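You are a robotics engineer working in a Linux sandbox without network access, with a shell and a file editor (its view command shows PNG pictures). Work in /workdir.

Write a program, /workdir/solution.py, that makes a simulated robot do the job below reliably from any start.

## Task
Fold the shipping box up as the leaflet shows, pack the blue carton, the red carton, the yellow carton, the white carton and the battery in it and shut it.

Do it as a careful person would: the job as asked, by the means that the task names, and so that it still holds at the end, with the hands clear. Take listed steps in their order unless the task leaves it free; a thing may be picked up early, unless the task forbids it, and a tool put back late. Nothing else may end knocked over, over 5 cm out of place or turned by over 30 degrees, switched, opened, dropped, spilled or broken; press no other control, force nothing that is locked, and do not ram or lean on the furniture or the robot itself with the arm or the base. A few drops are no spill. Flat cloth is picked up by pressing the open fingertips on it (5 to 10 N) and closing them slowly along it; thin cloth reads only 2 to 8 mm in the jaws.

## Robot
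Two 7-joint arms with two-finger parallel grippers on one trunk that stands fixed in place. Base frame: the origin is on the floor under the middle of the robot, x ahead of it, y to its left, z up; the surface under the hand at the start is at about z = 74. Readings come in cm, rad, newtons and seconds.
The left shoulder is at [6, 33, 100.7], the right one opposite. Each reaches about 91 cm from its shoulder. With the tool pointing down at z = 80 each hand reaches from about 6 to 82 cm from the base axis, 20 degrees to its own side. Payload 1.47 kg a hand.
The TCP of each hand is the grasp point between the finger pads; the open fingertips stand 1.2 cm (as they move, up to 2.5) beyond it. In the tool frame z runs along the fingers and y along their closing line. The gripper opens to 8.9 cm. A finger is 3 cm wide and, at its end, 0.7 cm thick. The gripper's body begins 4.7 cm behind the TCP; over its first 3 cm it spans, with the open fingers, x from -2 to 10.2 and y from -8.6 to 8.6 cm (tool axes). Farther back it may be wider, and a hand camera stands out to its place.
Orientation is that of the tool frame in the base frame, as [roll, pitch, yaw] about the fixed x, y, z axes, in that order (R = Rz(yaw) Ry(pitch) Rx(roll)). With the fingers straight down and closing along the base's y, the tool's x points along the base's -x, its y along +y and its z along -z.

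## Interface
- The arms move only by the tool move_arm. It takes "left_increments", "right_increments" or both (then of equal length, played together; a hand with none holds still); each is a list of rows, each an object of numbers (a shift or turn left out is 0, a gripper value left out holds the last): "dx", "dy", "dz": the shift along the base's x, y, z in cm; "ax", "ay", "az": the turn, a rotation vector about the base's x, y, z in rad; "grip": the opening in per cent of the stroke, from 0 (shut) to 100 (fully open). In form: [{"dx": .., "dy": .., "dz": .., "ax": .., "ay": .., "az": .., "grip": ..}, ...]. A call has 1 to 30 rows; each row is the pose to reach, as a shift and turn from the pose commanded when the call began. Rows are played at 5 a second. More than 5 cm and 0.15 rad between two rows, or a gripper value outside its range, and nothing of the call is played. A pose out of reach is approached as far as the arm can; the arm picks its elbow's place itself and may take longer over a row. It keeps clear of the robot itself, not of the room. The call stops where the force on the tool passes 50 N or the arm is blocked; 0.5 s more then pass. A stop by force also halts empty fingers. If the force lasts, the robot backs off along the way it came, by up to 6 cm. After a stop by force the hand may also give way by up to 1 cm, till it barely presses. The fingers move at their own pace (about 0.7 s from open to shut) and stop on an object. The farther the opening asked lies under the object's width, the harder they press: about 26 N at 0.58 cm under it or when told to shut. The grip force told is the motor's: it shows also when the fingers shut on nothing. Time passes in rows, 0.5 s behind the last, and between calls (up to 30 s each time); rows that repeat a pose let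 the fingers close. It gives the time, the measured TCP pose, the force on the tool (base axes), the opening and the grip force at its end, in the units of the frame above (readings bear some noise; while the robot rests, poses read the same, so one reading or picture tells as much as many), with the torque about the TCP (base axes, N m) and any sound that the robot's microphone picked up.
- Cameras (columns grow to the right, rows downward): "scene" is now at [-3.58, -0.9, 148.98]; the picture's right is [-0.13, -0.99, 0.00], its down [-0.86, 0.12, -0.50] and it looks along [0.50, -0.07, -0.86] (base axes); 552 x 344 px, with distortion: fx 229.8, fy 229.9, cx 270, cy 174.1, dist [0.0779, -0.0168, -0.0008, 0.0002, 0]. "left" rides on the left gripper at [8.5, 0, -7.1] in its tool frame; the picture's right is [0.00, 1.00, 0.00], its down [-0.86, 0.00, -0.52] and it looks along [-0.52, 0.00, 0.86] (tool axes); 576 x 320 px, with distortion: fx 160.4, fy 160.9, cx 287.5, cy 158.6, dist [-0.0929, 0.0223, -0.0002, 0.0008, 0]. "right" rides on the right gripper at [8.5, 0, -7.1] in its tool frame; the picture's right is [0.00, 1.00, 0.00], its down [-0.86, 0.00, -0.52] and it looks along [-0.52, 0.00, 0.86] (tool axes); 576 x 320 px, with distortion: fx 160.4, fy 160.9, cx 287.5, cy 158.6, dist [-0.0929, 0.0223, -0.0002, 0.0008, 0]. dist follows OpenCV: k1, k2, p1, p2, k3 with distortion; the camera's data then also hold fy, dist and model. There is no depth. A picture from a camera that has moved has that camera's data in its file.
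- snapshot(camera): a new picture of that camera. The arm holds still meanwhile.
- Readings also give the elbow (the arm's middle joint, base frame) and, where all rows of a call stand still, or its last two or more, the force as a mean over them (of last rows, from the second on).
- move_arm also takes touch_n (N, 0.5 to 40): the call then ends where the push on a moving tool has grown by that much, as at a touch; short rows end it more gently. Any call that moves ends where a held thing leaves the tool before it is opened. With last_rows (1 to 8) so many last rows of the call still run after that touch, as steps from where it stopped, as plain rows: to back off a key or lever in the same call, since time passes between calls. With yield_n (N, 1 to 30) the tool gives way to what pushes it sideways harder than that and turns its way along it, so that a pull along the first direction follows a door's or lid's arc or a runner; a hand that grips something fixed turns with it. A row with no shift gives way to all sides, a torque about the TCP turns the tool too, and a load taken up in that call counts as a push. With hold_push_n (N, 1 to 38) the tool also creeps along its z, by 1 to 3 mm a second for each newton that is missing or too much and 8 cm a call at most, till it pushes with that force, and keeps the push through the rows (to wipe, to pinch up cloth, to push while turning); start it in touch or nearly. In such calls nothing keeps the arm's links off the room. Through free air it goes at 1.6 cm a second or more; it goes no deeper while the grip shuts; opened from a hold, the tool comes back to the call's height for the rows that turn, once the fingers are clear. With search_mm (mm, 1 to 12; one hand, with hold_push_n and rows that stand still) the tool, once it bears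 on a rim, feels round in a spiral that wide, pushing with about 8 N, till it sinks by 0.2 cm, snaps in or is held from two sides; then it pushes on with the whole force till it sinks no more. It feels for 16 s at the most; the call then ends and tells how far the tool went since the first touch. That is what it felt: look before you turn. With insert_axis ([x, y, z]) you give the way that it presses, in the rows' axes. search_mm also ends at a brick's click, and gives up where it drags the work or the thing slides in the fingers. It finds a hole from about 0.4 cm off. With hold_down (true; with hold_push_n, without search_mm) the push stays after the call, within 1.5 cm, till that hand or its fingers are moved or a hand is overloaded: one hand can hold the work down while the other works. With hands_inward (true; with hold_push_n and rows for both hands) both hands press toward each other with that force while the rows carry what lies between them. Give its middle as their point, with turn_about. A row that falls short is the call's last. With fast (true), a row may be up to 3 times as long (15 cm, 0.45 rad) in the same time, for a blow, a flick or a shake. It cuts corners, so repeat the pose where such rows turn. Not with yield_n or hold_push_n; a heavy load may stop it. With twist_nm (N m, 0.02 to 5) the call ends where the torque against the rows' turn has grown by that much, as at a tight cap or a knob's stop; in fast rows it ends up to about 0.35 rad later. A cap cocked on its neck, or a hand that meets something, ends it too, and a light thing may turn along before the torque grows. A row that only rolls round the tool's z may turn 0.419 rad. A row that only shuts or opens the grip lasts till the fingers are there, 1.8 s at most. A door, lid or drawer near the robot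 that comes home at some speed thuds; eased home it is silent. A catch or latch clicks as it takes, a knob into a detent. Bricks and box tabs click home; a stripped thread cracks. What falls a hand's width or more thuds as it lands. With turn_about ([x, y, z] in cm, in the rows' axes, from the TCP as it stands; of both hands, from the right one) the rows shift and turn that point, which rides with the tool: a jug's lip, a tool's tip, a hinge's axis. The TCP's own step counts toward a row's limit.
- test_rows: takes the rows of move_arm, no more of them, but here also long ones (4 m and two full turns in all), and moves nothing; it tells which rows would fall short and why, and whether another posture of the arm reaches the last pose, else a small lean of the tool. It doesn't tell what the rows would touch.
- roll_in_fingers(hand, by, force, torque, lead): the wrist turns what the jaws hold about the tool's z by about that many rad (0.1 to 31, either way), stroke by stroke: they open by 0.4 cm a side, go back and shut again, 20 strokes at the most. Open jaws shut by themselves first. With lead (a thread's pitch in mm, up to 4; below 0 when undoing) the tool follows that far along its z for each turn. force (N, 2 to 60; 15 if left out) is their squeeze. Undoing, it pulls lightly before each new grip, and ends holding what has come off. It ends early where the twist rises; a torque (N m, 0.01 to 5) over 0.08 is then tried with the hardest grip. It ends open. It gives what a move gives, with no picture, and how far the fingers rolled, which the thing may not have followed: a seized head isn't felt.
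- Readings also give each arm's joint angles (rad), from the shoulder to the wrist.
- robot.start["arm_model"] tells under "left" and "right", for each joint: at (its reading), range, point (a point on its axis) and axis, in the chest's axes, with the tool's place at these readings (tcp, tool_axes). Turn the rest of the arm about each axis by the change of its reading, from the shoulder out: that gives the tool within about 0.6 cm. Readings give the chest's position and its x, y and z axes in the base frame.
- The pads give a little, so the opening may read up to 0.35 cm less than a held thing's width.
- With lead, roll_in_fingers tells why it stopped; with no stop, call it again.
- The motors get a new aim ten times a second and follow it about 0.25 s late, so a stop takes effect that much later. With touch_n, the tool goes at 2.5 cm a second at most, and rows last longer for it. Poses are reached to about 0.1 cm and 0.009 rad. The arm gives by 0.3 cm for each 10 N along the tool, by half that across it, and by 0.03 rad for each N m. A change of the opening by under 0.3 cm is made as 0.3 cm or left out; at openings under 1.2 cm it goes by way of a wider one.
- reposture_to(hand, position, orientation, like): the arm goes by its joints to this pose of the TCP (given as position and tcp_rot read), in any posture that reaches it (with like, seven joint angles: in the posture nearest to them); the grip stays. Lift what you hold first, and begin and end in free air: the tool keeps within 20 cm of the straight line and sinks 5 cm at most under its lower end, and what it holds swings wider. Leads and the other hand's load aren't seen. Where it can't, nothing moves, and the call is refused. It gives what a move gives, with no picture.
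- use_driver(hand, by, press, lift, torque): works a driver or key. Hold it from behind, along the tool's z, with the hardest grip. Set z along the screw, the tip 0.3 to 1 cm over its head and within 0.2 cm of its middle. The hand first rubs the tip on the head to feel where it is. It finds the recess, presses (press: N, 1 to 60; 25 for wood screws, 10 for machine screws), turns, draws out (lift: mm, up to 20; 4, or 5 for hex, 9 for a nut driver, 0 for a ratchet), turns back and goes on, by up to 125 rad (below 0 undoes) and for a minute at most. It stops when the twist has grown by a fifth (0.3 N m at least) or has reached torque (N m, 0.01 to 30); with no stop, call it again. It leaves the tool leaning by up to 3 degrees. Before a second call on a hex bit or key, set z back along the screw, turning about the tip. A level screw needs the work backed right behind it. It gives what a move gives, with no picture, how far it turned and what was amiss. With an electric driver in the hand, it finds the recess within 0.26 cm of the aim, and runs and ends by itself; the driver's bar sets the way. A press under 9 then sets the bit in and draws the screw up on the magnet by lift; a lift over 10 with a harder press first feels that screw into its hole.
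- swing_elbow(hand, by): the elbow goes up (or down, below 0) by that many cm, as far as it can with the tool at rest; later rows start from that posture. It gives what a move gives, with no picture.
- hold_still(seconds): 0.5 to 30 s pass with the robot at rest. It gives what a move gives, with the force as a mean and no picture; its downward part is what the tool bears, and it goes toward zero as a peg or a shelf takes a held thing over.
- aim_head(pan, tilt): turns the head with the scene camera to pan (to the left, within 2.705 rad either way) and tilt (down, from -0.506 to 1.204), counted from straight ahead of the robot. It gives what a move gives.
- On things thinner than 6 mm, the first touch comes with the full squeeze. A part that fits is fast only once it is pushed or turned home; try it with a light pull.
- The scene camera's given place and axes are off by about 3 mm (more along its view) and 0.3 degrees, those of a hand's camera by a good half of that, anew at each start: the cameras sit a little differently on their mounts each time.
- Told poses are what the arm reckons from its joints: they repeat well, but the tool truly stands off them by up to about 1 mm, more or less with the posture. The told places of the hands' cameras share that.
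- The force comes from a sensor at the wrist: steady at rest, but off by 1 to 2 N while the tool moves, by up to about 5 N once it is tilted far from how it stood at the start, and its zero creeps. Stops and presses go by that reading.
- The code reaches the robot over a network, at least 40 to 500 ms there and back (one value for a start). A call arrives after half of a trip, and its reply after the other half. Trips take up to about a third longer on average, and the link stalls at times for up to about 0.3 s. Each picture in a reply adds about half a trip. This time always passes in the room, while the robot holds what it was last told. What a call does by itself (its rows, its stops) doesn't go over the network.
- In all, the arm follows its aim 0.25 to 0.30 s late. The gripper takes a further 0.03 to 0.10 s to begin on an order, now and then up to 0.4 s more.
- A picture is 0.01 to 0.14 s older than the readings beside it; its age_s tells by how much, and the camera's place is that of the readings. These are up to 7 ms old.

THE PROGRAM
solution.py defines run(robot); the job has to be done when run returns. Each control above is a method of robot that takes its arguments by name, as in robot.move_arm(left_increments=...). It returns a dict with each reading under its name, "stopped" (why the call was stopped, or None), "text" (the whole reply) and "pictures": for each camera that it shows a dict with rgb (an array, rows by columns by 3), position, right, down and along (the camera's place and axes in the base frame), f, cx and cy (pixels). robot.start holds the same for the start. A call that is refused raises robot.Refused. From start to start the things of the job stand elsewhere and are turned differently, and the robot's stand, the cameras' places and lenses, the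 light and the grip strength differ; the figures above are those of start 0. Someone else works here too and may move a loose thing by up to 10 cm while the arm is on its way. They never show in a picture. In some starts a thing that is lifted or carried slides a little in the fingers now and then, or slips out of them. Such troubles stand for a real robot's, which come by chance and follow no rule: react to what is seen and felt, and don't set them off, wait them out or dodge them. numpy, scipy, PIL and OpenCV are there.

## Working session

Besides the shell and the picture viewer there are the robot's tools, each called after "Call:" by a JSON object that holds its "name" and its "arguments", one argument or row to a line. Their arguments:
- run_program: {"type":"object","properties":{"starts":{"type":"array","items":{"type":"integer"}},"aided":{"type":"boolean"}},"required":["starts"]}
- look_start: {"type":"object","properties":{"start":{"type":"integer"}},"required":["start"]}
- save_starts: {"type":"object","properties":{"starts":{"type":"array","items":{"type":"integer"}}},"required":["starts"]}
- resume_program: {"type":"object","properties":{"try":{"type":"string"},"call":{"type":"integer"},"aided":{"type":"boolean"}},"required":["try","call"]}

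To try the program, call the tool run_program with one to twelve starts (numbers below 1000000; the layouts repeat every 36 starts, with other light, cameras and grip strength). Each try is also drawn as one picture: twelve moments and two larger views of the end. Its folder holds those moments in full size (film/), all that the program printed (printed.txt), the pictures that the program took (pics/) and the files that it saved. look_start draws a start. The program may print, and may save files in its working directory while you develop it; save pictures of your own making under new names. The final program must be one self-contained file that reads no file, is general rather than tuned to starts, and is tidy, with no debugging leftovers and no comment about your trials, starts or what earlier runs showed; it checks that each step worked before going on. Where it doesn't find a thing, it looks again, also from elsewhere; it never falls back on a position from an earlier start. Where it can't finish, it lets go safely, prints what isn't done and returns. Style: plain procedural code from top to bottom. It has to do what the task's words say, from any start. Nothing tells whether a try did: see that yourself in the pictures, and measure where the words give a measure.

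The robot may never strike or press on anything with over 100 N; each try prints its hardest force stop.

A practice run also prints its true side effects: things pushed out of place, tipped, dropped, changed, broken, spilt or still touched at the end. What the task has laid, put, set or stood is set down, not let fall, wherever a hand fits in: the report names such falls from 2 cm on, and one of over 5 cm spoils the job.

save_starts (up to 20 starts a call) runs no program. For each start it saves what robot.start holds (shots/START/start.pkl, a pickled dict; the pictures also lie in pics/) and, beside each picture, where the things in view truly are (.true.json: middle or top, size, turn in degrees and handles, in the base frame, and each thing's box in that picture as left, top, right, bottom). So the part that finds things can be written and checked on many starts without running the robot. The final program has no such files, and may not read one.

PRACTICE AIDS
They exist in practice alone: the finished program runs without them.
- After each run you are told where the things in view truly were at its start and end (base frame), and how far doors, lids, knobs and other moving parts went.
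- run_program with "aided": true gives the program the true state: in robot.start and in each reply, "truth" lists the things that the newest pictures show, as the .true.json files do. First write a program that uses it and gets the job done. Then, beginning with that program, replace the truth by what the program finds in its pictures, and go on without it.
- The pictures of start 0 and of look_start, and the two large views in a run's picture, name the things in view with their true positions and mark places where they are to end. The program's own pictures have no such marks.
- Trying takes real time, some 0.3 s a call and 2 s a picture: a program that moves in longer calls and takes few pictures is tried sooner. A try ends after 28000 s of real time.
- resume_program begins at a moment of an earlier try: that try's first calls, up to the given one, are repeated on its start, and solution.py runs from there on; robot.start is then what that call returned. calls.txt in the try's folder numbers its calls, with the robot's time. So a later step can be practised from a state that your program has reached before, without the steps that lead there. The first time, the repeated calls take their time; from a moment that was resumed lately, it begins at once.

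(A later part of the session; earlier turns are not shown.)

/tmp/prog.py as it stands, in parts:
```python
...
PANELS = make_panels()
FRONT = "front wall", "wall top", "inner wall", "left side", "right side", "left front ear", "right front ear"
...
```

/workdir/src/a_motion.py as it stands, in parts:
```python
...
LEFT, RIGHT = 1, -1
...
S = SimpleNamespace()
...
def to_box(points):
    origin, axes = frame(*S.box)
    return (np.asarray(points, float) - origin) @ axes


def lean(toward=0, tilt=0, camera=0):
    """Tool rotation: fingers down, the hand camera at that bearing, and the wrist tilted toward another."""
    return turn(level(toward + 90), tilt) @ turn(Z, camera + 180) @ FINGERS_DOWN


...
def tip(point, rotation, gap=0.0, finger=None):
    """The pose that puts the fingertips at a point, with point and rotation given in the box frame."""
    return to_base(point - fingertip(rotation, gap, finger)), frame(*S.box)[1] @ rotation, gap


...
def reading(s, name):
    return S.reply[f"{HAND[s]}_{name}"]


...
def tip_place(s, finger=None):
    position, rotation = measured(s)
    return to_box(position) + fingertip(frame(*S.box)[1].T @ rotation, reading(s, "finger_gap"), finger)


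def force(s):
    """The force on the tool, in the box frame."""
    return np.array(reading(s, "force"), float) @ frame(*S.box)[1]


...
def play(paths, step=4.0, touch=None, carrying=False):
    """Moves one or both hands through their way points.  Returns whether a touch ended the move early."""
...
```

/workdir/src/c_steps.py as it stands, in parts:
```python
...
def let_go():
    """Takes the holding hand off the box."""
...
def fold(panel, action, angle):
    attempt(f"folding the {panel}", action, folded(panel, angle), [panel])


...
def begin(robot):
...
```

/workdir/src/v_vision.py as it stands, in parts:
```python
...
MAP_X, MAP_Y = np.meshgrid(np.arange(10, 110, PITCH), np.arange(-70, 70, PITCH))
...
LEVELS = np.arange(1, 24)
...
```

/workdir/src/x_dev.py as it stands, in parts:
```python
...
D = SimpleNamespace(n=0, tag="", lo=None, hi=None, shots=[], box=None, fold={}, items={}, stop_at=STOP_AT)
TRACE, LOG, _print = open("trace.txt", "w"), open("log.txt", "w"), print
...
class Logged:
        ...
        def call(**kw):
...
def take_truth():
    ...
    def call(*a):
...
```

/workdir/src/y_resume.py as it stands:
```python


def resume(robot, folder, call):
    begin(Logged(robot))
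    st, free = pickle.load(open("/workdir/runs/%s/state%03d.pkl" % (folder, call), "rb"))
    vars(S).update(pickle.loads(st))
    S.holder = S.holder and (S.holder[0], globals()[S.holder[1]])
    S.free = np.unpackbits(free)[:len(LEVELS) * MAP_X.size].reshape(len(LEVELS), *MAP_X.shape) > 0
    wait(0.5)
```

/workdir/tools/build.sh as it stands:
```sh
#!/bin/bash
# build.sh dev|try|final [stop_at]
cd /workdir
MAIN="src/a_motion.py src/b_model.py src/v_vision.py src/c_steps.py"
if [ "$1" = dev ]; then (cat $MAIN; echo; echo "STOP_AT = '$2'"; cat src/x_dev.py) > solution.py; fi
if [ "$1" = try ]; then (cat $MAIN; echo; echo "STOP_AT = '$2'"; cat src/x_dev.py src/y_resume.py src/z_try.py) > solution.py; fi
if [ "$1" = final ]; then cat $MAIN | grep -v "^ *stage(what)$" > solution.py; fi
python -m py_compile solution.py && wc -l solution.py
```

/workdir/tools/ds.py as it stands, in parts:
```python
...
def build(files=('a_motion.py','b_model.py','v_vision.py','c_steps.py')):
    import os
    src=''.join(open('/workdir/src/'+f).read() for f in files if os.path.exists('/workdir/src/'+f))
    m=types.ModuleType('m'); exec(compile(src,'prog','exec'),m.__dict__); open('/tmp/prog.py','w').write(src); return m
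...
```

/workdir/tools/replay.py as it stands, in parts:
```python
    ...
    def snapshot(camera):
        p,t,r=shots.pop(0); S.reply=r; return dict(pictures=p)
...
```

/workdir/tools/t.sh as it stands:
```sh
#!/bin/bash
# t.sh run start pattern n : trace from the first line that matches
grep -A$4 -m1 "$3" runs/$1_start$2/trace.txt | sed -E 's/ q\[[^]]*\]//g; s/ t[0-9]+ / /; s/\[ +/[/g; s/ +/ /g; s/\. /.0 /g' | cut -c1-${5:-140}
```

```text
truly, at the start (base frame, cm): shipping box middle [53.5, 8.7, 74.1], turned -69.0 degrees; carton middle [47.6, -13.6, 75.0], turned -73.0 degrees; shipping box inside top [53.7, 8.7, 74.3], turned -69.0 degrees; carton middle [76.1, 36.8, 75.0], turned 44.0 degrees; carton middle [64.4, -12.4, 74.9], turned 7.0 degrees; carton middle [62.8, 33.5, 75.0], turned -139.0 degrees; battery middle [51.5, 39.0, 74.8], turned -52.0 degrees; shipping box right front ear middle [48.7, -5.6, 74.1], turned to -0.0 degrees (shut 90.0, open 0.0); shipping box wall top middle [42.0, 4.2, 74.1], turned to -0.0 degrees (shut 90.0, open 0.0); shipping box inner wall middle [39.5, 3.2, 74.1], turned to 0.0 degrees (shut 90.0, open 0.0); shipping box front wall middle [44.6, 5.2, 74.1], turned to -0.0 degrees (shut 90.0, open 0.0); shipping box right side middle [57.7, -2.1, 74.1], turned to 0.0 degrees (shut 90.0, open 0.0); polish bottle middle [49.2, 47.0, 78.4], turned -90.0 degrees; oil bottle middle [49.2, 53.5, 77.8], turned -90.0 degrees; pick tin middle [42.2, 50.5, 75.4], turned -90.0 degrees; shipping box right back ear middle [66.6, 1.4, 74.1], turned to 0.0 degrees (shut 90.0, open 0.0)
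truly, at the end (base frame, cm): shipping box inside top [45.8, 0.0, 74.3], turned -90.0 degrees; shipping box left lid wing middle [45.9, 8.8, 77.0], turned to 87.9 degrees (shut 90.0, open 0.0); shipping box right lid wing middle [45.9, -8.7, 77.0], turned to 87.7 degrees (shut 90.0, open 0.0); shipping box left side middle [45.7, 9.2, 76.6], turned to 90.2 degrees (shut 90.0, open 0.0); shipping box right side middle [45.7, -9.1, 76.6], turned to 89.4 degrees (shut 90.0, open 0.0); shipping box lid middle [46.1, 0.0, 78.8], turned to 90.8 degrees (shut 90.0, open 0.0); shipping box wall top middle [38.8, 0.1, 79.0], turned to 78.5 degrees (shut 90.0, open 0.0); shipping box inner wall middle [39.2, 0.1, 76.7], turned to 100.5 degrees (shut 90.0, open 0.0); shipping box back wall middle [52.8, 0.0, 76.6], turned to 90.6 degrees (shut 90.0, open 0.0); shipping box front wall middle [38.5, 0.1, 76.6], turned to 89.5 degrees (shut 90.0, open 0.0); polish bottle middle [49.2, 47.0, 78.4], turned -90.0 degrees; pick tin middle [42.2, 50.5, 75.4], turned -90.0 degrees; oil bottle middle [49.2, 53.5, 77.8], turned -90.0 degrees; duster middle [64.8, 51.1, 76.0], its own corners [[58.3, 58.3, 76.8], [63.5, 50.3, 74.1], [61.8, 46.0, 75.9], [70.0, 59.0, 74.1]], 26% lying open; fret eraser middle [42.2, 58.5, 75.5], turned 0.0 degrees; lube bottle middle [49.2, 59.5, 77.0], turned -90.0 degrees
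truly, parts that move: shipping box right front ear turns from 90 (shut) to 0 (open) degrees: -0 at the start, -1.5 to 166.3 on the way, 89.6 at the end; shipping box wall top turns from 90 (shut) to 0 (open) degrees: -0 at the start, -0 to 88.3 on the way, 78.5 at the end; shipping box inner wall turns from 90 (shut) to 0 (open) degrees: 0 at the start, 0 to 126 on the way, 100.5 at the end; shipping box front wall turns from 90 (shut) to 0 (open) degrees: -0 at the start, -0 to 91.2 on the way, 89.5 at the end; shipping box right side turns from 90 (shut) to 0 (open) degrees: 0 at the start, 0 to 135.1 on the way, 89.4 at the end; shipping box right back ear turns from 90 (shut) to 0 (open) degrees: 0 at the start, -1.5 to 167.5 on the way, 94.9 at the end; shipping box left back ear turns from 90 (shut) to 0 (open) degrees: 0 at the start, -1.6 to 165.8 on the way, 94.9 at the end; shipping box left side turns from 90 (shut) to 0 (open) degrees: 0 at the start, 0 to 135.1 on the way, 90.2 at the end
Done: the box is folded, packed and shut.

start 17: the program ran to its end; ended at 646 s after 321 calls; force stops 1, the hardest at 50 N; side effects: none; picture: runs/059_start17/film.png
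truly, at the start (base frame, cm): shipping box middle [51.4, 5.6, 74.1], turned -102.0 degrees; carton middle [51.7, -19.1, 75.0], turned -41.0 degrees; shipping box inside top [51.6, 5.6, 74.3], turned -102.0 degrees; carton middle [53.2, 24.5, 75.0], turned -7.0 degrees; carton middle [63.2, -23.2, 74.9], turned -81.0 degrees; carton middle [50.0, 31.6, 75.0], turned -21.0 degrees; battery middle [66.9, 23.5, 74.8], turned -144.0 degrees; shipping box right back ear middle [58.2, -7.7, 74.1], turned to 0.0 degrees (shut 90.0, open 0.0); shipping box right side middle [48.9, -5.7, 74.1], turned to 0.0 degrees (shut 90.0, open 0.0); shipping box right lid wing middle [67.6, -8.7, 74.1], turned to 0.0 degrees (shut 90.0, open 0.0); shipping box back wall middle [60.7, 3.5, 74.1], turned to -0.0 degrees (shut 90.0, open 0.0); shipping box right front ear middle [39.4, -3.6, 74.1], turned to -0.0 degrees (shut 90.0, open 0.0); polish bottle middle [44.2, 37.0, 78.4], turned -90.0 degrees; shipping box lid middle [69.6, 1.6, 74.1], turned to 0.0 degrees (shut 90.0, open 0.0); pick tin middle [37.2, 40.5, 75.4], turned -90.0 degrees; shipping box left front ear middle [44.4, 19.0, 74.1], turned to -0.0 degrees (shut 90.0, open 0.0)
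truly, at the end (base frame, cm): shipping box inside top [42.3, 1.3, 74.3], turned -90.0 degrees; shipping box left lid wing middle [42.4, 10.1, 77.0], turned to 87.7 degrees (shut 90.0, open 0.0); shipping box left side middle [42.2, 10.5, 76.6], turned to 89.4 degrees (shut 90.0, open 0.0); shipping box right lid wing middle [42.2, -7.4, 77.0], turned to 87.7 degrees (shut 90.0, open 0.0); shipping box right side middle [42.0, -7.8, 76.6], turned to 89.5 degrees (shut 90.0, open 0.0); polish bottle middle [44.2, 37.0, 78.4], turned -90.0 degrees; shipping box lid middle [42.6, 1.3, 78.8], turned to 91.1 degrees (shut 90.0, open 0.0); pick tin middle [37.2, 40.5, 75.4], turned -90.0 degrees; shipping box wall top middle [35.2, 1.4, 79.0], turned to 80.4 degrees (shut 90.0, open 0.0); oil bottle middle [44.2, 43.5, 77.8], turned -90.0 degrees; shipping box inner wall middle [35.6, 1.4, 76.7], turned to 98.7 degrees (shut 90.0, open 0.0); shipping box back wall middle [49.2, 1.3, 76.6], turned to 90.4 degrees (shut 90.0, open 0.0); shipping box front wall middle [34.9, 1.4, 76.6], turned to 89.5 degrees (shut 90.0, open 0.0); duster middle [59.8, 41.1, 76.0], its own corners [[53.4, 48.3, 76.8], [58.5, 40.3, 74.1], [56.8, 35.9, 75.9], [65.0, 49.0, 74.1]], 26% lying open; lube bottle middle [44.2, 49.5, 77.0], turned -90.0 degrees; fret eraser middle [37.2, 48.5, 75.5], turned 0.0 degrees
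truly, parts that move: shipping box right back ear turns from 90 (shut) to 0 (open) degrees: 0 at the start, 0 to 167.6 on the way, 94.8 at the end; shipping box right side turns from 90 (shut) to 0 (open) degrees: 0 at the start, 0 to 132.8 on the way, 89.5 at the end; shipping box right lid wing turns from 90 (shut) to 0 (open) degrees: 0 at the start, 0 to 103.1 on the way, 87.7 at the end; shipping box back wall turns from 90 (shut) to 0 (open) degrees: -0 at the start, -1.7 to 90.7 on the way, 90.4 at the end; shipping box right front ear turns from 90 (shut) to 0 (open) degrees: -0 at the start, -0 to 168.3 on the way, 89.6 at the end; shipping box lid turns from 90 (shut) to 0 (open) degrees: 0 at the start, -3.6 to 91.1 on the way, 91.1 at the end; shipping box left front ear turns from 90 (shut) to 0 (open) degrees: -0 at the start, -2.3 to 166.5 on the way, 89.6 at the end; shipping box left side turns from 90 (shut) to 0 (open) degrees: 0 at the start, 0 to 135.5 on the way, 89.4 at the end
Done: the box is folded, packed and shut.

start 21: the program ran to its end; ended at 605 s after 301 calls; force stops 0; side effects: none; picture: runs/059_start21/film.png
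truly, at the start (base frame, cm): shipping box middle [47.3, 8.5, 74.1], turned -110.0 degrees; carton middle [37.6, -19.1, 75.0], turned 166.0 degrees; shipping box inside top [47.4, 8.5, 74.3], turned -110.0 degrees; carton middle [32.5, 26.2, 75.0], turned -170.0 degrees; carton middle [50.0, -18.5, 74.9], turned 101.0 degrees; carton middle [49.3, 31.8, 75.0], turned -89.0 degrees; battery middle [68.3, 30.5, 74.8], turned -177.0 degrees; shipping box right side middle [43.3, -2.3, 74.1], turned to 0.0 degrees (shut 90.0, open 0.0); shipping box right back ear middle [52.2, -5.6, 74.1], turned to 0.0 degrees (shut 90.0, open 0.0); shipping box right front ear middle [34.1, 1.0, 74.1], turned to -0.0 degrees (shut 90.0, open 0.0); shipping box back wall middle [56.3, 5.2, 74.1], turned to -0.0 degrees (shut 90.0, open 0.0); shipping box right lid wing middle [61.4, -7.9, 74.1], turned to 0.0 degrees (shut 90.0, open 0.0); shipping box left front ear middle [42.1, 22.7, 74.1], turned to -0.0 degrees (shut 90.0, open 0.0); shipping box front wall middle [38.3, 11.8, 74.1], turned to -0.0 degrees (shut 90.0, open 0.0); shipping box lid middle [64.7, 2.1, 74.1], turned to -0.0 degrees (shut 90.0, open 0.0); shipping box wall top middle [35.7, 12.8, 74.1], turned to -0.0 degrees (shut 90.0, open 0.0)
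truly, at the end (base frame, cm): shipping box inside top [43.1, 1.1, 74.3], turned -90.0 degrees; shipping box left lid wing middle [43.1, 9.8, 77.0], turned to 87.7 degrees (shut 90.0, open 0.0); shipping box right lid wing middle [43.1, -7.7, 77.0], turned to 87.8 degrees (shut 90.0, open 0.0); shipping box left side middle [42.9, 10.2, 76.6], turned to 89.3 degrees (shut 90.0, open 0.0); shipping box right side middle [42.9, -8.1, 76.6], turned to 89.8 degrees (shut 90.0, open 0.0); shipping box lid middle [43.3, 1.1, 78.8], turned to 90.6 degrees (shut 90.0, open 0.0); shipping box wall top middle [36.1, 1.0, 79.0], turned to 79.3 degrees (shut 90.0, open 0.0); shipping box inner wall middle [36.4, 1.0, 76.7], turned to 99.7 degrees (shut 90.0, open 0.0); shipping box back wall middle [50.0, 1.1, 76.6], turned to 90.6 degrees (shut 90.0, open 0.0); shipping box front wall middle [35.7, 1.0, 76.6], turned to 89.5 degrees (shut 90.0, open 0.0); polish bottle middle [39.2, 47.0, 78.4], turned -90.0 degrees; pick tin middle [32.2, 50.5, 75.4], turned -90.0 degrees; oil bottle middle [39.2, 53.5, 77.8], turned -90.0 degrees; duster middle [54.8, 51.1, 76.0], its own corners [[48.3, 58.3, 76.8], [53.5, 50.3, 74.1], [51.8, 45.9, 75.9], [60.0, 59.0, 74.1]], 26% lying open; lube bottle middle [39.2, 59.5, 77.0], turned -90.0 degrees; fret eraser middle [32.2, 58.5, 75.5], turned 0.0 degrees
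truly, parts that move: shipping box right side turns from 90 (shut) to 0 (open) degrees: 0 at the start, 0 to 134 on the way, 89.8 at the end; shipping box right back ear turns from 90 (shut) to 0 (open) degrees: 0 at the start, -0.2 to 165.6 on the way, 94.7 at the end; shipping box right front ear turns from 90 (shut) to 0 (open) degrees: -0 at the start, -0.1 to 166.3 on the way, 89.6 at the end; shipping box back wall turns from 90 (shut) to 0 (open) degrees: -0 at the start, -1.6 to 90.7 on the way, 90.6 at the end; shipping box right lid wing turns from 90 (shut) to 0 (open) degrees: 0 at the start, 0 to 103.3 on the way, 87.8 at the end; shipping box left front ear turns from 90 (shut) to 0 (open) degrees: -0 at the start, -1.1 to 166.5 on the way, 89.6 at the end; shipping box front wall turns from 90 (shut) to 0 (open) degrees: -0 at the start, -0 to 91.3 on the way, 89.5 at the end; shipping box lid turns from 90 (shut) to 0 (open) degrees: -0 at the start, -4.6 to 90.6 on the way, 90.6 at the end
Done: the box is folded, packed and shut.

start 28: the program ran to its end; ended at 621 s after 301 calls; force stops 0; side effects: none; picture: runs/059_start28/film.png
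truly, at the start (base frame, cm): shipping box middle [57.9, 0.0, 74.1], turned -89.0 degrees; carton middle [66.7, -20.4, 75.0], turned 153.0 degrees; shipping box inside top [58.0, 0.0, 74.3], turned -89.0 degrees; carton middle [57.0, 26.4, 75.0], turned 76.0 degrees; carton middle [57.4, -28.2, 74.9], turned 150.0 degrees; carton middle [64.0, 21.4, 75.0], turned -110.0 degrees; battery middle [79.3, 20.5, 74.8], turned 74.0 degrees; shipping box right side middle [58.0, -11.6, 74.1], turned to 0.0 degrees (shut 90.0, open 0.0); shipping box right front ear middle [48.3, -11.7, 74.1], turned to -0.0 degrees (shut 90.0, open 0.0); shipping box left front ear middle [48.0, 11.4, 74.1], turned to -0.0 degrees (shut 90.0, open 0.0); polish bottle middle [54.2, 37.0, 78.4], turned -90.0 degrees; shipping box left side middle [57.7, 11.6, 74.1], turned to 0.0 degrees (shut 90.0, open 0.0); shipping box right back ear middle [67.6, -11.4, 74.1], turned to 0.0 degrees (shut 90.0, open 0.0); pick tin middle [47.2, 40.5, 75.4], turned -90.0 degrees; oil bottle middle [54.2, 43.5, 77.8], turned -90.0 degrees; shipping box left back ear middle [67.2, 11.7, 74.1], turned to 0.0 degrees (shut 90.0, open 0.0)
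truly, at the end (base frame, cm): shipping box inside top [51.1, 2.0, 74.3], turned -95.0 degrees; shipping box left lid wing middle [51.9, 10.8, 77.1], turned to 87.7 degrees (shut 90.0, open 0.0); shipping box right lid wing middle [50.3, -6.7, 77.1], turned to 87.7 degrees (shut 90.0, open 0.0); shipping box left side middle [51.7, 11.2, 76.6], turned to 89.3 degrees (shut 90.0, open 0.0); shipping box right side middle [50.1, -7.1, 76.6], turned to 89.3 degrees (shut 90.0, open 0.0); polish bottle middle [54.2, 37.0, 78.4], turned -90.0 degrees; shipping box lid middle [51.4, 2.0, 78.9], turned to 90.1 degrees (shut 90.0, open 0.0); pick tin middle [47.2, 40.5, 75.4], turned -90.0 degrees; shipping box wall top middle [44.1, 2.6, 79.0], turned to 77.0 degrees (shut 90.0, open 0.0); oil bottle middle [54.2, 43.5, 77.8], turned -90.0 degrees; shipping box inner wall middle [44.5, 2.6, 76.7], turned to 101.9 degrees (shut 90.0, open 0.0); shipping box back wall middle [58.0, 1.4, 76.6], turned to 90.7 degrees (shut 90.0, open 0.0); shipping box front wall middle [43.8, 2.7, 76.6], turned to 89.6 degrees (shut 90.0, open 0.0); duster middle [69.8, 41.1, 76.0], its own corners [[63.4, 48.3, 76.8], [68.5, 40.3, 74.1], [66.8, 36.0, 75.9], [75.0, 49.0, 74.1]], 26% lying open; fret eraser middle [47.2, 48.5, 75.5], turned 0.0 degrees; lube bottle middle [54.2, 49.5, 77.0], turned -90.0 degrees
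truly, parts that move: shipping box right side turns from 90 (shut) to 0 (open) degrees: 0 at the start, 0 to 134.7 on the way, 89.3 at the end; shipping box right front ear turns from 90 (shut) to 0 (open) degrees: -0 at the start, -0.9 to 166.8 on the way, 89.6 at the end; shipping box left front ear turns from 90 (shut) to 0 (open) degrees: -0 at the start, -1.7 to 167.2 on the way, 89.6 at the end; shipping box left side turns from 90 (shut) to 0 (open) degrees: 0 at the start, 0 to 135.2 on the way, 89.3 at the end; shipping box right back ear turns from 90 (shut) to 0 (open) degrees: 0 at the start, -0.9 to 167.4 on the way, 95.2 at the end; shipping box left back ear turns from 90 (shut) to 0 (open) degrees: 0 at the start, -1.7 to 165.6 on the way, 94.9 at the end; shipping box left lid wing turns from 90 (shut) to 0 (open) degrees: 0 at the start, 0 to 103.5 on the way, 87.7 at the end; shipping box back wall turns from 90 (shut) to 0 (open) degrees: -0 at the start, -1.8 to 90.7 on the way, 90.7 at the end
Done: the box is folded, packed and shut.

start 33: the program ran to its end; ended at 646 s after 325 calls; force stops 1, the hardest at 50 N; side effects: none; picture: runs/059_start33/film.png
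truly, at the start (base frame, cm): shipping box middle [56.4, -8.2, 74.1], turned -74.0 degrees; carton middle [83.1, -28.3, 75.0], turned -134.0 degrees; shipping box inside top [56.6, -8.1, 74.3], turned -74.0 degrees; carton middle [43.9, 12.2, 75.0], turned -58.0 degrees; carton middle [68.6, -27.7, 74.9], turned -141.0 degrees; carton middle [63.8, 14.3, 75.0], turned -110.0 degrees; battery middle [53.0, 10.7, 74.8], turned 148.0 degrees; polish bottle middle [49.2, 32.0, 78.4], turned -90.0 degrees; duster middle [64.8, 36.1, 76.0], its own corners [[58.4, 43.3, 76.8], [63.5, 35.3, 74.1], [61.8, 31.0, 75.9], [70.0, 44.0, 74.1]], 26% lying open; oil bottle middle [49.2, 38.5, 77.8], turned -90.0 degrees; shipping box left back ear middle [62.4, 5.5, 74.1], turned to 0.0 degrees (shut 90.0, open 0.0); pick tin middle [42.2, 35.5, 75.4], turned -90.0 degrees; shipping box left lid wing middle [71.7, 7.1, 74.1], turned to 0.0 degrees (shut 90.0, open 0.0); lube bottle middle [49.2, 44.5, 77.0], turned -90.0 degrees; shipping box left side middle [53.2, 2.9, 74.1], turned to 0.0 degrees (shut 90.0, open 0.0); shipping box right front ear middle [50.2, -22.0, 74.1], turned to -0.0 degrees (shut 90.0, open 0.0)
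truly, at the end (base frame, cm): shipping box inside top [46.2, -0.7, 74.3], turned -90.0 degrees; polish bottle middle [49.2, 32.0, 78.4], turned -90.0 degrees; shipping box left lid wing middle [46.2, 8.1, 76.9], turned to 87.8 degrees (shut 90.0, open 0.0); shipping box left side middle [46.0, 8.5, 76.6], turned to 89.6 degrees (shut 90.0, open 0.0); shipping box right lid wing middle [46.3, -9.4, 76.9], turned to 87.7 degrees (shut 90.0, open 0.0); shipping box right side middle [46.0, -9.8, 76.6], turned to 89.5 degrees (shut 90.0, open 0.0); pick tin middle [42.2, 35.5, 75.4], turned -90.0 degrees; oil bottle middle [49.2, 38.5, 77.8], turned -90.0 degrees; shipping box lid middle [46.5, -0.7, 78.7], turned to 91.6 degrees (shut 90.0, open 0.0); shipping box wall top middle [39.2, -0.7, 79.0], turned to 76.6 degrees (shut 90.0, open 0.0); shipping box inner wall middle [39.5, -0.7, 76.7], turned to 102.4 degrees (shut 90.0, open 0.0); shipping box back wall middle [53.2, -0.7, 76.6], turned to 90.3 degrees (shut 90.0, open 0.0); shipping box front wall middle [38.8, -0.7, 76.6], turned to 89.6 degrees (shut 90.0, open 0.0); fret eraser middle [42.2, 43.5, 75.5], turned 0.0 degrees; lube bottle middle [49.2, 44.5, 77.0], turned -90.0 degrees; duster middle [64.8, 36.1, 76.0], its own corners [[58.4, 43.3, 76.8], [63.5, 35.3, 74.1], [61.8, 31.0, 75.9], [70.0, 44.0, 74.1]], 26% lying open
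truly, parts that move: shipping box left back ear turns from 90 (shut) to 0 (open) degrees: 0 at the start, -0.9 to 165 on the way, 94.6 at the end; shipping box left lid wing turns from 90 (shut) to 0 (open) degrees: 0 at the start, 0 to 103.3 on the way, 87.8 at the end; shipping box left side turns from 90 (shut) to 0 (open) degrees: 0 at the start, 0 to 134.7 on the way, 89.6 at the end; shipping box right front ear turns from 90 (shut) to 0 (open) degrees: -0 at the start, -0.7 to 167 on the way, 89.6 at the end; shipping box left front ear turns from 90 (shut) to 0 (open) degrees: -0 at the start, -1 to 166.7 on the way, 89.6 at the end; shipping box back wall turns from 90 (shut) to 0 (open) degrees: -0 at the start, -1.3 to 90.7 on the way, 90.3 at the end; shipping box lid turns from 90 (shut) to 0 (open) degrees: -0 at the start, -2 to 91.6 on the way, 91.6 at the end; shipping box right side turns from 90 (shut) to 0 (open) degrees: 0 at the start, 0 to 134.6 on the way, 89.5 at the end
Done: the box is folded, packed and shut.

start 35: the program ran to its end; ended at 691 s after 317 calls; force stops 0; side effects: none; picture: runs/059_start35/film.png
truly, at the start (base frame, cm): shipping box middle [55.7, 6.3, 74.1], turned -122.0 degrees; carton middle [50.0, -16.1, 75.0], turned -24.0 degrees; shipping box inside top [55.9, 6.2, 74.3], turned -122.0 degrees; carton middle [49.1, 33.4, 75.0], turned 61.0 degrees; carton middle [74.9, -21.6, 74.9], turned -166.0 degrees; carton middle [57.3, 32.5, 75.0], turned -84.0 degrees; battery middle [69.6, 28.3, 74.8], turned 70.0 degrees; polish bottle middle [49.2, 42.0, 78.4], turned -90.0 degrees; shipping box right side middle [49.6, -3.5, 74.1], turned to 0.0 degrees (shut 90.0, open 0.0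); duster middle [64.8, 46.1, 76.0], its own corners [[58.4, 53.3, 76.8], [63.5, 45.3, 74.1], [61.9, 40.9, 75.9], [70.0, 54.0, 74.1]], 26% lying open; shipping box right front ear middle [41.4, 1.6, 74.1], turned to -0.0 degrees (shut 90.0, open 0.0); shipping box right back ear middle [57.7, -8.6, 74.1], turned to 0.0 degrees (shut 90.0, open 0.0); oil bottle middle [49.2, 48.5, 77.8], turned -90.0 degrees; shipping box left front ear middle [53.6, 21.2, 74.1], turned to -0.0 degrees (shut 90.0, open 0.0); shipping box left side middle [61.9, 16.1, 74.1], turned to 0.0 degrees (shut 90.0, open 0.0); pick tin middle [42.2, 45.5, 75.4], turned -90.0 degrees
truly, at the end (base frame, cm): shipping box inside top [46.0, 3.6, 74.3], turned -90.0 degrees; shipping box right lid wing middle [46.0, -5.2, 76.9], turned to 87.7 degrees (shut 90.0, open 0.0); shipping box left lid wing middle [46.1, 12.4, 76.9], turned to 87.8 degrees (shut 90.0, open 0.0); shipping box right side middle [45.8, -5.6, 76.6], turned to 89.5 degrees (shut 90.0, open 0.0); shipping box left side middle [45.9, 12.8, 76.6], turned to 89.8 degrees (shut 90.0, open 0.0); polish bottle middle [49.2, 42.0, 78.4], turned -90.0 degrees; shipping box lid middle [46.3, 3.6, 78.8], turned to 90.9 degrees (shut 90.0, open 0.0); shipping box wall top middle [39.0, 3.6, 79.0], turned to 78.8 degrees (shut 90.0, open 0.0); shipping box inner wall middle [39.4, 3.6, 76.7], turned to 100.2 degrees (shut 90.0, open 0.0); shipping box back wall middle [53.0, 3.6, 76.6], turned to 90.7 degrees (shut 90.0, open 0.0); pick tin middle [42.2, 45.5, 75.4], turned -90.0 degrees; shipping box front wall middle [38.7, 3.6, 76.6], turned to 89.5 degrees (shut 90.0, open 0.0); oil bottle middle [49.2, 48.5, 77.8], turned -90.0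 degrees; duster middle [64.8, 46.1, 76.0], its own corners [[58.4, 53.3, 76.8], [63.5, 45.3, 74.1], [61.9, 40.9, 75.9], [70.0, 54.0, 74.1]], 26% lying open; fret eraser middle [42.2, 53.5, 75.5], turned 0.0 degrees; lube bottle middle [49.2, 54.5, 77.0], turned -90.0 degrees
truly, parts that move: shipping box right side turns from 90 (shut) to 0 (open) degrees: 0 at the start, 0 to 135.6 on the way, 89.5 at the end; shipping box right front ear turns from 90 (shut) to 0 (open) degrees: -0 at the start, -2.4 to 168.7 on the way, 89.6 at the end; shipping box right back ear turns from 90 (shut) to 0 (open) degrees: 0 at the start, -2.4 to 166.6 on the way, 95.4 at the end; shipping box left front ear turns from 90 (shut) to 0 (open) degrees: -0 at the start, -0.5 to 166.6 on the way, 89.6 at the end; shipping box left side turns from 90 (shut) to 0 (open) degrees: 0 at the start, 0 to 134.4 on the way, 89.8 at the end; shipping box wall top turns from 90 (shut) to 0 (open) degrees: -0 at the start, -8.6 to 86.9 on the way, 78.8 at the end; shipping box front wall turns from 90 (shut) to 0 (open) degrees: -0 at the start, -0 to 91.4 on the way, 89.5 at the end; shipping box inner wall turns from 90 (shut) to 0 (open) degrees: 0 at the start, -1.3 to 124.4 on the way, 100.2 at the end
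Done: the box is folded, packed and shut.
```

```bash
cd /workdir && cat > tools/inc.sh <<'E'
#!/bin/bash
# inc.sh RUN: incidents in the logs of a dev run
for d in runs/$1_start*; do echo "--- $d"; grep -v "^==\|^   L[0-9]\|^      q\|^   cpu\|^Done\|click, click\|fold_ear: stopped in row.*left the tool" $d/log.txt | cut -c1-210; grep "^==" $d/log.txt | sed 's/  (call.*//' | uniq -c | awk '$1>1 && !($1==5 && $3=="packing")'; done
E
chmod +x tools/inc.sh; tools/inc.sh 059
```

```text
--- runs/059_start1
   NOTE c99 fold_front: stopped in row 1 (right hand): the held thing left the tool
   NOTE c167 park: left hand out of reach, approached as far as the arm can: row 13 (row 13: joint 5, 7 at its end (1 is at the shoulder); short by 0.3 cm and 0.052 rad)
folding the left lid wing: an arm fell short of its pose
      2 == folding the left lid wing
--- runs/059_start10
locking the front wall: the inner wall jams
      2 == locking the front wall
      6 == packing the items
--- runs/059_start12
packing the items: the yellow carton has moved
      6 == packing the items
--- runs/059_start15
packing the items: the white carton has moved
      6 == packing the items
--- runs/059_start17
   NOTE c82 hold_side: stopped in row 7 (right hand): the force on the tool passed its limit at 50 N (the readings are from after the stop)
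raising the front wall: stopped in row 7 (right hand): the force on the tool passed its limit at 50 N (the readings are from after the stop); the commanded pose is now the measured one
locking the front wall: the inner wall jams
      2 == raising the front wall
      2 == locking the front wall
--- runs/059_start2
   NOTE c93 fold_ear: stopped in row 4 (left hand): the force on the tool passed its limit at 50 N (the readings are from after the stop)
folding the right front ear: stopped in row 4 (left hand): the force on the tool passed its limit at 50 N (the readings are from after the stop); the commanded pose is now the measured one
   NOTE c121 fold_front: stopped in row 8 (right hand): the held thing left the tool
   NOTE c123 fold_front: stopped in row 10 (right hand): the held thing left the tool
locking the front wall: the inner wall is not down against the front wall
   NOTE c126 back_off: stopped in row 1 (right hand): the held thing left the tool
   NOTE c239 carry: stopped in row 4 (right hand): the held thing left the tool
packing the items: stopped in row 4 (right hand): the held thing left the tool; the commanded pose is now the measured one
   NOTE c254 carry: stopped in row 6 (right hand): the held thing left the tool
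packing the items: stopped in row 6 (right hand): the held thing left the tool; the commanded pose is now the measured one
      3 == folding the left side
      2 == locking the front wall
      7 == packing the items
--- runs/059_start21
--- runs/059_start28
--- runs/059_start33
   NOTE c82 hold_side: stopped in row 7 (left hand): the force on the tool passed its limit at 50 N (the readings are from after the stop)
raising the front wall: stopped in row 7 (left hand): the force on the tool passed its limit at 50 N (the readings are from after the stop); the commanded pose is now the measured one
      2 == raising the front wall
--- runs/059_start35
locking the front wall: the inner wall is not down against the front wall
      2 == locking the front wall
--- runs/059_start5
--- runs/059_start8
   NOTE c74 play: stopped in row 1 (right hand): the held thing left the tool
   NOTE c217 carry: stopped in row 6 (left hand): the held thing left the tool
packing the items: stopped in row 6 (left hand): the held thing left the tool; the commanded pose is now the measured one
      6 == packing the items
```

```bash
cd /workdir && sed -n 1,32p runs/059_start2/log.txt | cut -c1-150; for s in 17 33; do grep -B4 -A8 "hold_side: stopped" runs/059_start$s/log.txt | cut -c1-140; tools/t.sh 059 $s "^c8[01] " 4; done
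```

```text
== finding the blank  (call 0, t=0)
   L1 box 40.8 -1.1 28 err -0.07 -0.02 -0.1 blu:? red:? yel:? whi:? bat:?
   L2 box 40.8 -1.1 28 err -0.10 -0.03 -0.1
== folding the right side  (call 19, t=36)
   L3 box 40.8 -1.1 28 err -0.07 0.05 -0.2
   L4 box 40.7 -0.9 28 err -0.04 0.08 -0.4 rs=78
== folding the left side  (call 36, t=82)
   L5 box 40.5 -0.6 28 err -0.05 -0.02 -0.4 rs=79 bat:0.8/74
   L6 box 40.5 -0.9 28 err -0.11 0.11 -0.3 ls=16(8) rs=78
== folding the left side  (call 55, t=131)
   L7 box 40.5 -0.9 28 err -0.07 0.06 -0.1 ls=14(8) rs=78
      q l4:2.6..3.0
== folding the left side  (call 61, t=150)
   L8 box 40.6 -1.0 28 err -0.04 0.02 0.1 ls=79 rs=79
== folding the left front ear  (call 73, t=185)
   L9 box 40.5 -1.0 28 err -0.05 0.02 0.1 ls=79 lfe=102(95) rs=80
== folding the right front ear  (call 81, t=205)
   L10 box 40.5 -1.4 28 err -0.03 -0.02 -0.0 ls=80 lfe=102(95) rs=76
   NOTE c93 fold_ear: stopped in row 4 (left hand): the force on the tool passed its limit at 50 N (the readings are from after the stop)
folding the right front ear: stopped in row 4 (left hand): the force on the tool passed its limit at 50 N (the readings are from after the stop); the 
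   L11 box 40.4 -1.4 27 err -0.11 -0.02 -0.5 ls=76 lfe=102(95) rs=63 rfe=102(98)
== raising the front wall  (call 102, t=255)
   L12 box 40.3 -1.5 27 err -0.05 -0.07 0.4 ls=91 lfe=102(95) rs=62 rfe=102(98) bat:1.0/39
   L13 box 40.5 -1.4 28 err -0.03 0.06 -0.5 fw=39 iw=23 ls=92 lfe=102(95) rs=62 rfe=102 bat:1.1/44
      q r4:2.5..3.0
== locking the front wall  (call 117, t=291)
   NOTE c121 fold_front: stopped in row 8 (right hand): the held thing left the tool
   NOTE c123 fold_front: stopped in row 10 (right hand): the held thing left the tool
locking the front wall: the inner wall is not down against the front wall
   NOTE c126 back_off: stopped in row 1 (right hand): the held thing left the tool
   L14 box 40.6 -1.5 28 err -0.04 -0.03 -0.4 fw=52 iw=42 ls=82 lfe=102 rs=78 rfe=102(98)
== locking the front wall  (call 134, t=332)
   L8 box 51.2 6.0 -12 err -0.01 -0.05 -0.2 ls=75 rs=78 rfe=99
   NOTE c73 fold_ear: stopped in row 17 (left hand): the held thing left the tool
   L9 box 51.4 6.0 -12 err -0.01 -0.13 -0.2 ls=78 lfe=102(97) rs=78 rfe=99
== raising the front wall  (call 79, t=168)
   NOTE c82 hold_side: stopped in row 7 (right hand): the force on the tool passed its limit at 50 N (the readings are from after the stop)
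raising the front wall: stopped in row 7 (right hand): the force on the tool passed its limit at 50 N (the readings are from after the stop)
   L10 box 50.9 4.8 -12 err -0.05 -0.14 -0.2 ls=79 lfe=102(97) rs=64 rfe=99
== raising the front wall  (call 89, t=186)
   L11 box 50.9 4.8 -13 err 0.03 -0.12 0.3 ls=79 lfe=102(97) rs=90 rfe=99
   L12 box 50.9 4.7 -13 err 0.04 -0.16 -0.6 fw=40 iw=22 ls=78 lfe=102(97) rs=92 rfe=99
== locking the front wall  (call 104, t=217)
locking the front wall: the inner wall jams
   L13 box 50.9 4.8 -13 err -0.02 -0.16 -0.6 fw=46 wt=6 iw=23 ls=79 lfe=102(97) rs=79 rfe=99
c80 let_go/864 [-3.6 20.6 17.0 ] g0.00 F[0.6 0.0 -0.2] | [1.7 -5.3 5.0 ] g0.00 F[1.0 -0.1 -1.2]
c81 park/254 [-3.6 20.6 17.0 ] g0.00 F[0.5 0.0 -0.3] | [5.5 -20.3 17.0 ] g0.00 F[-0.0 0.7 -0.7]
# NOTE c82 hold_side: stopped in row 7 (right hand): the force on the tool passed its limit at 50 N (the readings are from after the stop)
c82 hold_side/824 [-3.6 20.6 17.0 ] g0.00 F[0.5 -0.2 -0.2] | [2.4 -9.7 4.5] g4.29 F[-0.3 0.4 0.7]
# raising the front wall: stopped in row 7 (right hand): the force on the tool passed its limit at 50 N (the readings are from after the sto
== folding the right front ear  (call 64, t=137)
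   L8 box 56.2 -8.6 15 err -0.16 -0.05 0.1 ls=79 lfe=102(96) rs=75
   L9 box 56.4 -8.7 15 err -0.10 -0.02 0.1 ls=79 lfe=102(96) rs=79 rfe=99(96) bat:0.8/16
== raising the front wall  (call 79, t=166)
   NOTE c82 hold_side: stopped in row 7 (left hand): the force on the tool passed its limit at 50 N (the readings are from after the stop)
raising the front wall: stopped in row 7 (left hand): the force on the tool passed its limit at 50 N (the readings are from after the stop);
   L10 box 56.2 -8.9 15 err -0.05 -0.05 -0.4 ls=70 lfe=102(96) rs=78 rfe=99(95)
== raising the front wall  (call 89, t=182)
   L11 box 56.3 -9.1 15 err -0.09 -0.03 -0.3 ls=91 lfe=102(96) rs=80 rfe=99(95)
   L12 box 56.3 -9.1 15 err -0.10 -0.06 -0.5 fw=40 iw=23 ls=92 lfe=102(95) rs=80 rfe=99(95)
== locking the front wall  (call 104, t=213)
   NOTE c115 seat_tabs: heard: click, click
   L13 box 56.5 -9.1 14 err -0.10 -0.06 0.1
c80 let_go/864 [1.8 5.4 5.0 ] g0.00 F[0.1 -0.1 -0.2] | [-4.7 -20.5 17.0 ] g0.00 F[0.1 0.2 0.7]
c81 park/254 [6.4 20.1 16.9] g0.00 F[-0.0 -0.1 0.0 ] | [-4.7 -20.5 17.0 ] g0.00 F[0.5 0.3 0.3]
# NOTE c82 hold_side: stopped in row 7 (left hand): the force on the tool passed its limit at 50 N (the readings are from after the stop)
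c82 hold_side/824 [2.5 9.7 4.4] g4.00 F[-0.4 -0.6 0.4] | [-4.7 -20.4 17.0 ] g0.00 F[0.3 -0.2 0.5]
# raising the front wall: stopped in row 7 (left hand): the force on the tool passed its limit at 50 N (the readings are from after the stop
```

```bash
cd /workdir && cat > tools/res.sh <<'E'
#!/bin/bash
# res.sh DIR CALL ["stop-at"]: builds a program that goes on from a saved stage with src/z_try.py
cd /workdir
python - "$1" "$2" <<'P'
import sys,zlib,base64
raw=open('runs/%s/state%03d.pkl'%(sys.argv[1],int(sys.argv[2])),'rb').read()
open('src/y_resume.py','w').write('''

import zlib, base64
SAVED = %r


def run(robot):
    begin(Logged(robot))
    st, free = pickle.loads(zlib.decompress(base64.b64decode(SAVED)))
    vars(S).update(pickle.loads(st))
    S.holder = S.holder and (S.holder[0], globals()[S.holder[1]])
    S.free = np.unpackbits(free)[:len(LEVELS) * MAP_X.size].reshape(len(LEVELS), *MAP_X.shape) > 0
    try:
        trial()
    except Exception:
        if "test over" not in repr(sys.exc_info()[1]):
            _print(traceback.format_exc()[-700:])


def peek(tag="", s=None):
    D.shots = []
    for c in ("scene", "left", "right"):
        S.robot.snapshot(camera=c)
    take_truth()
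    f = {k: D.fold.get(k, np.nan) for k in PANELS}
    _print("%%s fw%%.0f wt%%.0f iw%%.0f s%%.0f/%%.0f e%%.0f/%%.0f d%%s" %% (tag, *[f[k] for k in FRONT],
           np.r_[to_box((*D.box[:2], 74))[:2], D.box[2] - S.box[2]] if D.box else ""), *([tip_place(s), "g%%.2f" %% reading(s, "finger_gap"), force(s)] if s else []))
'''%base64.b64encode(zlib.compress(raw)).decode())
P
tools/build.sh try "$3"
E
chmod +x tools/res.sh; cat > src/z_try.py <<'E'


def trial():
    s = LEFT
    let_go()
    peek("before", s)
    for z in (10, 7, 6, 5.2, 4.6, 4, 3):
        if play({s: tip((2.5, 9.7 * s, z), lean(), 4)}, touch=8):
            _print("touch")
        peek(z, s)
E
tools/res.sh 059_start33 79; sed -n 76,84p runs/059_start33/calls.txt
```

```text
1770 solution.py
76 162.5 s move_arm
77 165.7 s move_arm
78 165.8 s snapshot
79 165.9 s snapshot
80 168.1 s move_arm
81 171.1 s move_arm
82 173.1 s move_arm
83 175.2 s move_arm
84 177.8 s move_arm
```

Call:
{"name": "resume_program", "arguments": {
  "try": "059_start33",
  "call": 79,
  "aided": true
}}

```text
start 33: the program ran to its end; ended at 185 s after 33 calls; force stops 0; side effects: none; picture: runs/060_start33/film.png
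truly, at the start (base frame, cm): shipping box middle [56.4, -8.2, 74.1], turned -74.0 degrees; carton middle [83.1, -28.3, 75.0], turned -134.0 degrees; shipping box inside top [56.6, -8.1, 74.3], turned -74.0 degrees; carton middle [43.9, 12.2, 75.0], turned -58.0 degrees; carton middle [68.6, -27.7, 74.9], turned -141.0 degrees; carton middle [63.8, 14.3, 75.0], turned -110.0 degrees; battery middle [53.0, 10.7, 74.8], turned 148.0 degrees; polish bottle middle [49.2, 32.0, 78.4], turned -90.0 degrees; duster middle [64.8, 36.1, 76.0], its own corners [[58.4, 43.3, 76.8], [63.5, 35.3, 74.1], [61.8, 31.0, 75.9], [70.0, 44.0, 74.1]], 26% lying open; oil bottle middle [49.2, 38.5, 77.8], turned -90.0 degrees; shipping box left back ear middle [62.4, 5.5, 74.1], turned to 0.0 degrees (shut 90.0, open 0.0); pick tin middle [42.2, 35.5, 75.4], turned -90.0 degrees; shipping box left lid wing middle [71.7, 7.1, 74.1], turned to 0.0 degrees (shut 90.0, open 0.0); lube bottle middle [49.2, 44.5, 77.0], turned -90.0 degrees; shipping box left side middle [53.2, 2.9, 74.1], turned to 0.0 degrees (shut 90.0, open 0.0); shipping box right front ear middle [50.2, -22.0, 74.1], turned to -0.0 degrees (shut 90.0, open 0.0)
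truly, at the end (base frame, cm): shipping box middle [56.1, -7.8, 74.1], turned -75.0 degrees; carton middle [83.1, -28.3, 75.0], turned -134.0 degrees; shipping box inside top [56.2, -7.7, 74.3], turned -75.0 degrees; carton middle [43.9, 12.2, 75.0], turned -58.0 degrees; carton middle [68.6, -27.7, 74.9], turned -141.0 degrees; carton middle [63.8, 14.3, 75.0], turned -110.0 degrees; battery middle [53.0, 10.7, 74.8], turned 148.0 degrees; shipping box left side middle [53.5, 1.7, 76.5], turned to 74.0 degrees (shut 90.0, open 0.0); shipping box left back ear middle [62.7, 4.2, 76.4], turned to -0.9 degrees (shut 90.0, open 0.0); shipping box left front ear middle [47.9, -2.7, 77.3], turned to 95.5 degrees (shut 90.0, open 0.0); shipping box back wall middle [65.3, -5.2, 74.2], turned to 0.0 degrees (shut 90.0, open 0.0); shipping box front wall middle [46.8, -10.3, 74.2], turned to 0.1 degrees (shut 90.0, open 0.0); shipping box left lid wing middle [71.6, 7.4, 74.2], turned to 0.0 degrees (shut 90.0, open 0.0); shipping box wall top middle [44.2, -11.0, 74.2], turned to -0.0 degrees (shut 90.0, open 0.0); shipping box right front ear middle [51.5, -16.0, 77.1], turned to 95.4 degrees (shut 90.0, open 0.0); shipping box right side middle [58.6, -17.1, 76.5], turned to 78.6 degrees (shut 90.0, open 0.0)
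truly, parts that move: shipping box left back ear turns from 90 (shut) to 0 (open) degrees: 0 at the start, -0.9 to 0.1 on the way, -0.9 at the end; shipping box left lid wing turns from 90 (shut) to 0 (open) degrees: 0 at the start, 0 to 0 on the way, 0 at the end; shipping box left side turns from 90 (shut) to 0 (open) degrees: 0 at the start, 0 to 134.7 on the way, 74 at the end; shipping box right front ear turns from 90 (shut) to 0 (open) degrees: -0 at the start, -0.7 to 167 on the way, 95.4 at the end; shipping box left front ear turns from 90 (shut) to 0 (open) degrees: -0 at the start, -1 to 166.7 on the way, 95.5 at the end; shipping box back wall turns from 90 (shut) to 0 (open) degrees: -0 at the start, -0 to 0.1 on the way, 0 at the end; shipping box lid turns from 90 (shut) to 0 (open) degrees: -0 at the start, -0 to -0 on the way, -0 at the end; shipping box right side turns from 90 (shut) to 0 (open) degrees: 0 at the start, 0 to 134.6 on the way, 78.6 at the end
before fwnan wtnan iwnan s74/79 e96/95 d[-0.1  1.1 -0.1] [ 6.4 20.1 16.9] g0.00 [-0.2  0.1  0.1]
10 fw0 wt-0 iwnan s74/79 e96/95 d[-0.1  1.1 -0.1] [ 2.5  9.7 10. ] g4.00 [-0.1  0.   0.2]
7 fw0 wt-0 iwnan s74/79 e96/95 d[-0.1  1.1 -0.1] [2.4 9.7 7. ] g4.00 [-0.3  0.2  0.1]
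6 fw0 wt-0 iwnan s74/79 e96/95 d[-0.1  1.1 -0.1] [2.5 9.7 6. ] g4.00 [0.  0.  0.2]
5.2 fw0 wt-0 iwnan s74/79 e96/95 d[-0.1  1.1 -0.1] [2.5 9.7 5.2] g4.00 [-0.2  0.1  0.2]
4.6 fw0 wt-0 iwnan s74/79 e96/95 d[-0.1  1.1 -0.1] [2.4 9.7 4.6] g4.00 [0.1 0.2 0.4]
4 fw0 wt-0 iwnan s74/79 e96/95 d[-0.   1.  -0.1] [2.4 9.7 4. ] g4.00 [-0.1  0.   0. ]
3 fw0 wt-0 iwnan s74/79 e96/95 d[-0.   1.  -0.1] [2.4 9.7 3. ] g4.00 [-0.1  0.   0.2]
```

```bash
cd /workdir && tools/t.sh 059 2 "^c42 " 11 130; echo; tools/t.sh 059 2 "^c62 " 7 130; echo; tools/t.sh 059 2 "^c83 " 14 130
```

```text
c62 brace/808 [10.6 18.2 17.0 ] g0.00 F[-0.7 0.4 -0.2] | [1.6 -2.0 0.3] g0.00 F[-2.5 -4.1 28.8]
c63 lift_side/942 [-0.1 9.9 1.2] g6.03 F[-1.0 -0.4 1.2] | [1.6 -2.0 0.3] g0.00 F[-3.2 -4.3 29.9]
c64 lift_side/944 [-0.0 11.6 0.4] g6.15 F[-2.1 3.3 9.8] | [1.6 -2.0 0.3] g0.00 F[-2.1 -3.8 28.6]
c65 lift_side/946 [0.0 10.5 0.4] g6.24 F[0.2 8.0 8.8] | [1.6 -2.0 0.3] g0.00 F[-2.2 -3.9 28.7]
c66 lift_side/948 [-0.0 8.9 3.9] g6.12 F[-0.3 4.7 -0.7] | [1.6 -2.0 0.3] g0.00 F[-2.2 -4.0 28.4]
c67 lift_side/950 [-0.1 11.1 4.5] g6.03 F[-0.6 0.4 -0.1] | [1.6 -2.0 0.3] g0.00 F[-2.7 -4.0 29.2]
c68 fold_side/966 [-0.0 6.6 2.7] g0.00 F[-0.4 5.3 2.4] | [1.7 -2.0 0.3] g0.00 F[-2.0 -3.8 28.5]
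c69 fold_side/968 [-0.0 6.5 2.7] g0.00 F[-0.1 4.8 1.7] | [1.7 -2.0 0.3] g0.00 F[-1.9 -4.0 28.3]

c83 park/254 [10.8 18.0 17.0 ] g0.00 F[-0.6 0.3 -0.3] | [-9.1 -19.0 16.9] g0.00 F[0.0 0.4 -0.2]
c84 hold_floor/814 [1.6 1.7 7.0 ] g0.00 F[-0.6 -0.0 0.2] | [-9.1 -19.0 16.9] g0.00 F[0.1 0.4 -0.5]
c85 hold_floor/815 [1.6 1.8 0.5] g0.00 F[-0.9 1.3 2.3] | [-9.1 -19.0 16.9] g0.00 F[0.1 0.6 -0.5]
c86 brace/808 [1.7 1.7 0.4] g0.00 F[-3.7 12.3 34.6] | [-9.1 -19.0 16.9] g0.00 F[0.0 0.4 -0.4]
# L10 box 40.5 -1.4 28 err -0.03 -0.02 -0.0 ls=80 lfe=102(95) rs=76
c89 fold_ear/987 [1.9 2.0 0.4] g0.00 F[-4.2 11.3 34.7] | [-12.5 -15.6 6.0 ] g6.57 F[0.3 0.3 -0.1]
c90 fold_ear/988 [1.9 2.0 0.4] g0.00 F[-3.6 10.4 33.6] | [-12.5 -15.6 2.6] g6.57 F[0.1 0.0 -0.2]
c91 fold_ear/990 [2.0 2.0 0.4] g0.00 F[-3.3 9.5 33.4] | [-1.5 -8.4 2.7] g1.53 F[1.4 -1.3 0.7]
c92 fold_ear/991 [2.0 1.9 0.4] g0.00 F[-3.1 9.1 33.2] | [-1.6 -8.5 2.6] g1.53 F[0.1 -1.4 -1.0 ]
# NOTE c93 fold_ear: stopped in row 4 (left hand): the force on the tool passed its limit at 50 N (the readings are from after the
c93 fold_ear/992 [1.9 2.0 0.5] g0.00 F[-0.9 1.3 4.0 ] | [-1.2 -7.3 4.7] g4.05 F[1.8 -0.5 7.6]
# folding the right front ear: stopped in row 4 (left hand): the force on the tool passed its limit at 50 N (the readings are from
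c94 back_off/1532 [1.9 1.9 0.5] g0.00 F[-0.8 0.9 3.9] | [-1.9 -7.4 12.5] g6.09 F[-0.3 0.3 -0.6]
c95 back_off/1532 [1.9 1.9 0.5] g0.00 F[-0.6 0.6 3.6] | [-1.9 -7.4 16.5] g8.07 F[-0.0 0.4 -0.6]
c96 back_off/1532 [1.9 5.9 8.4] g0.00 F[-0.3 0.3 -0.5] | [-1.8 -7.4 16.5] g8.07 F[0.0 0.0 0.]
```

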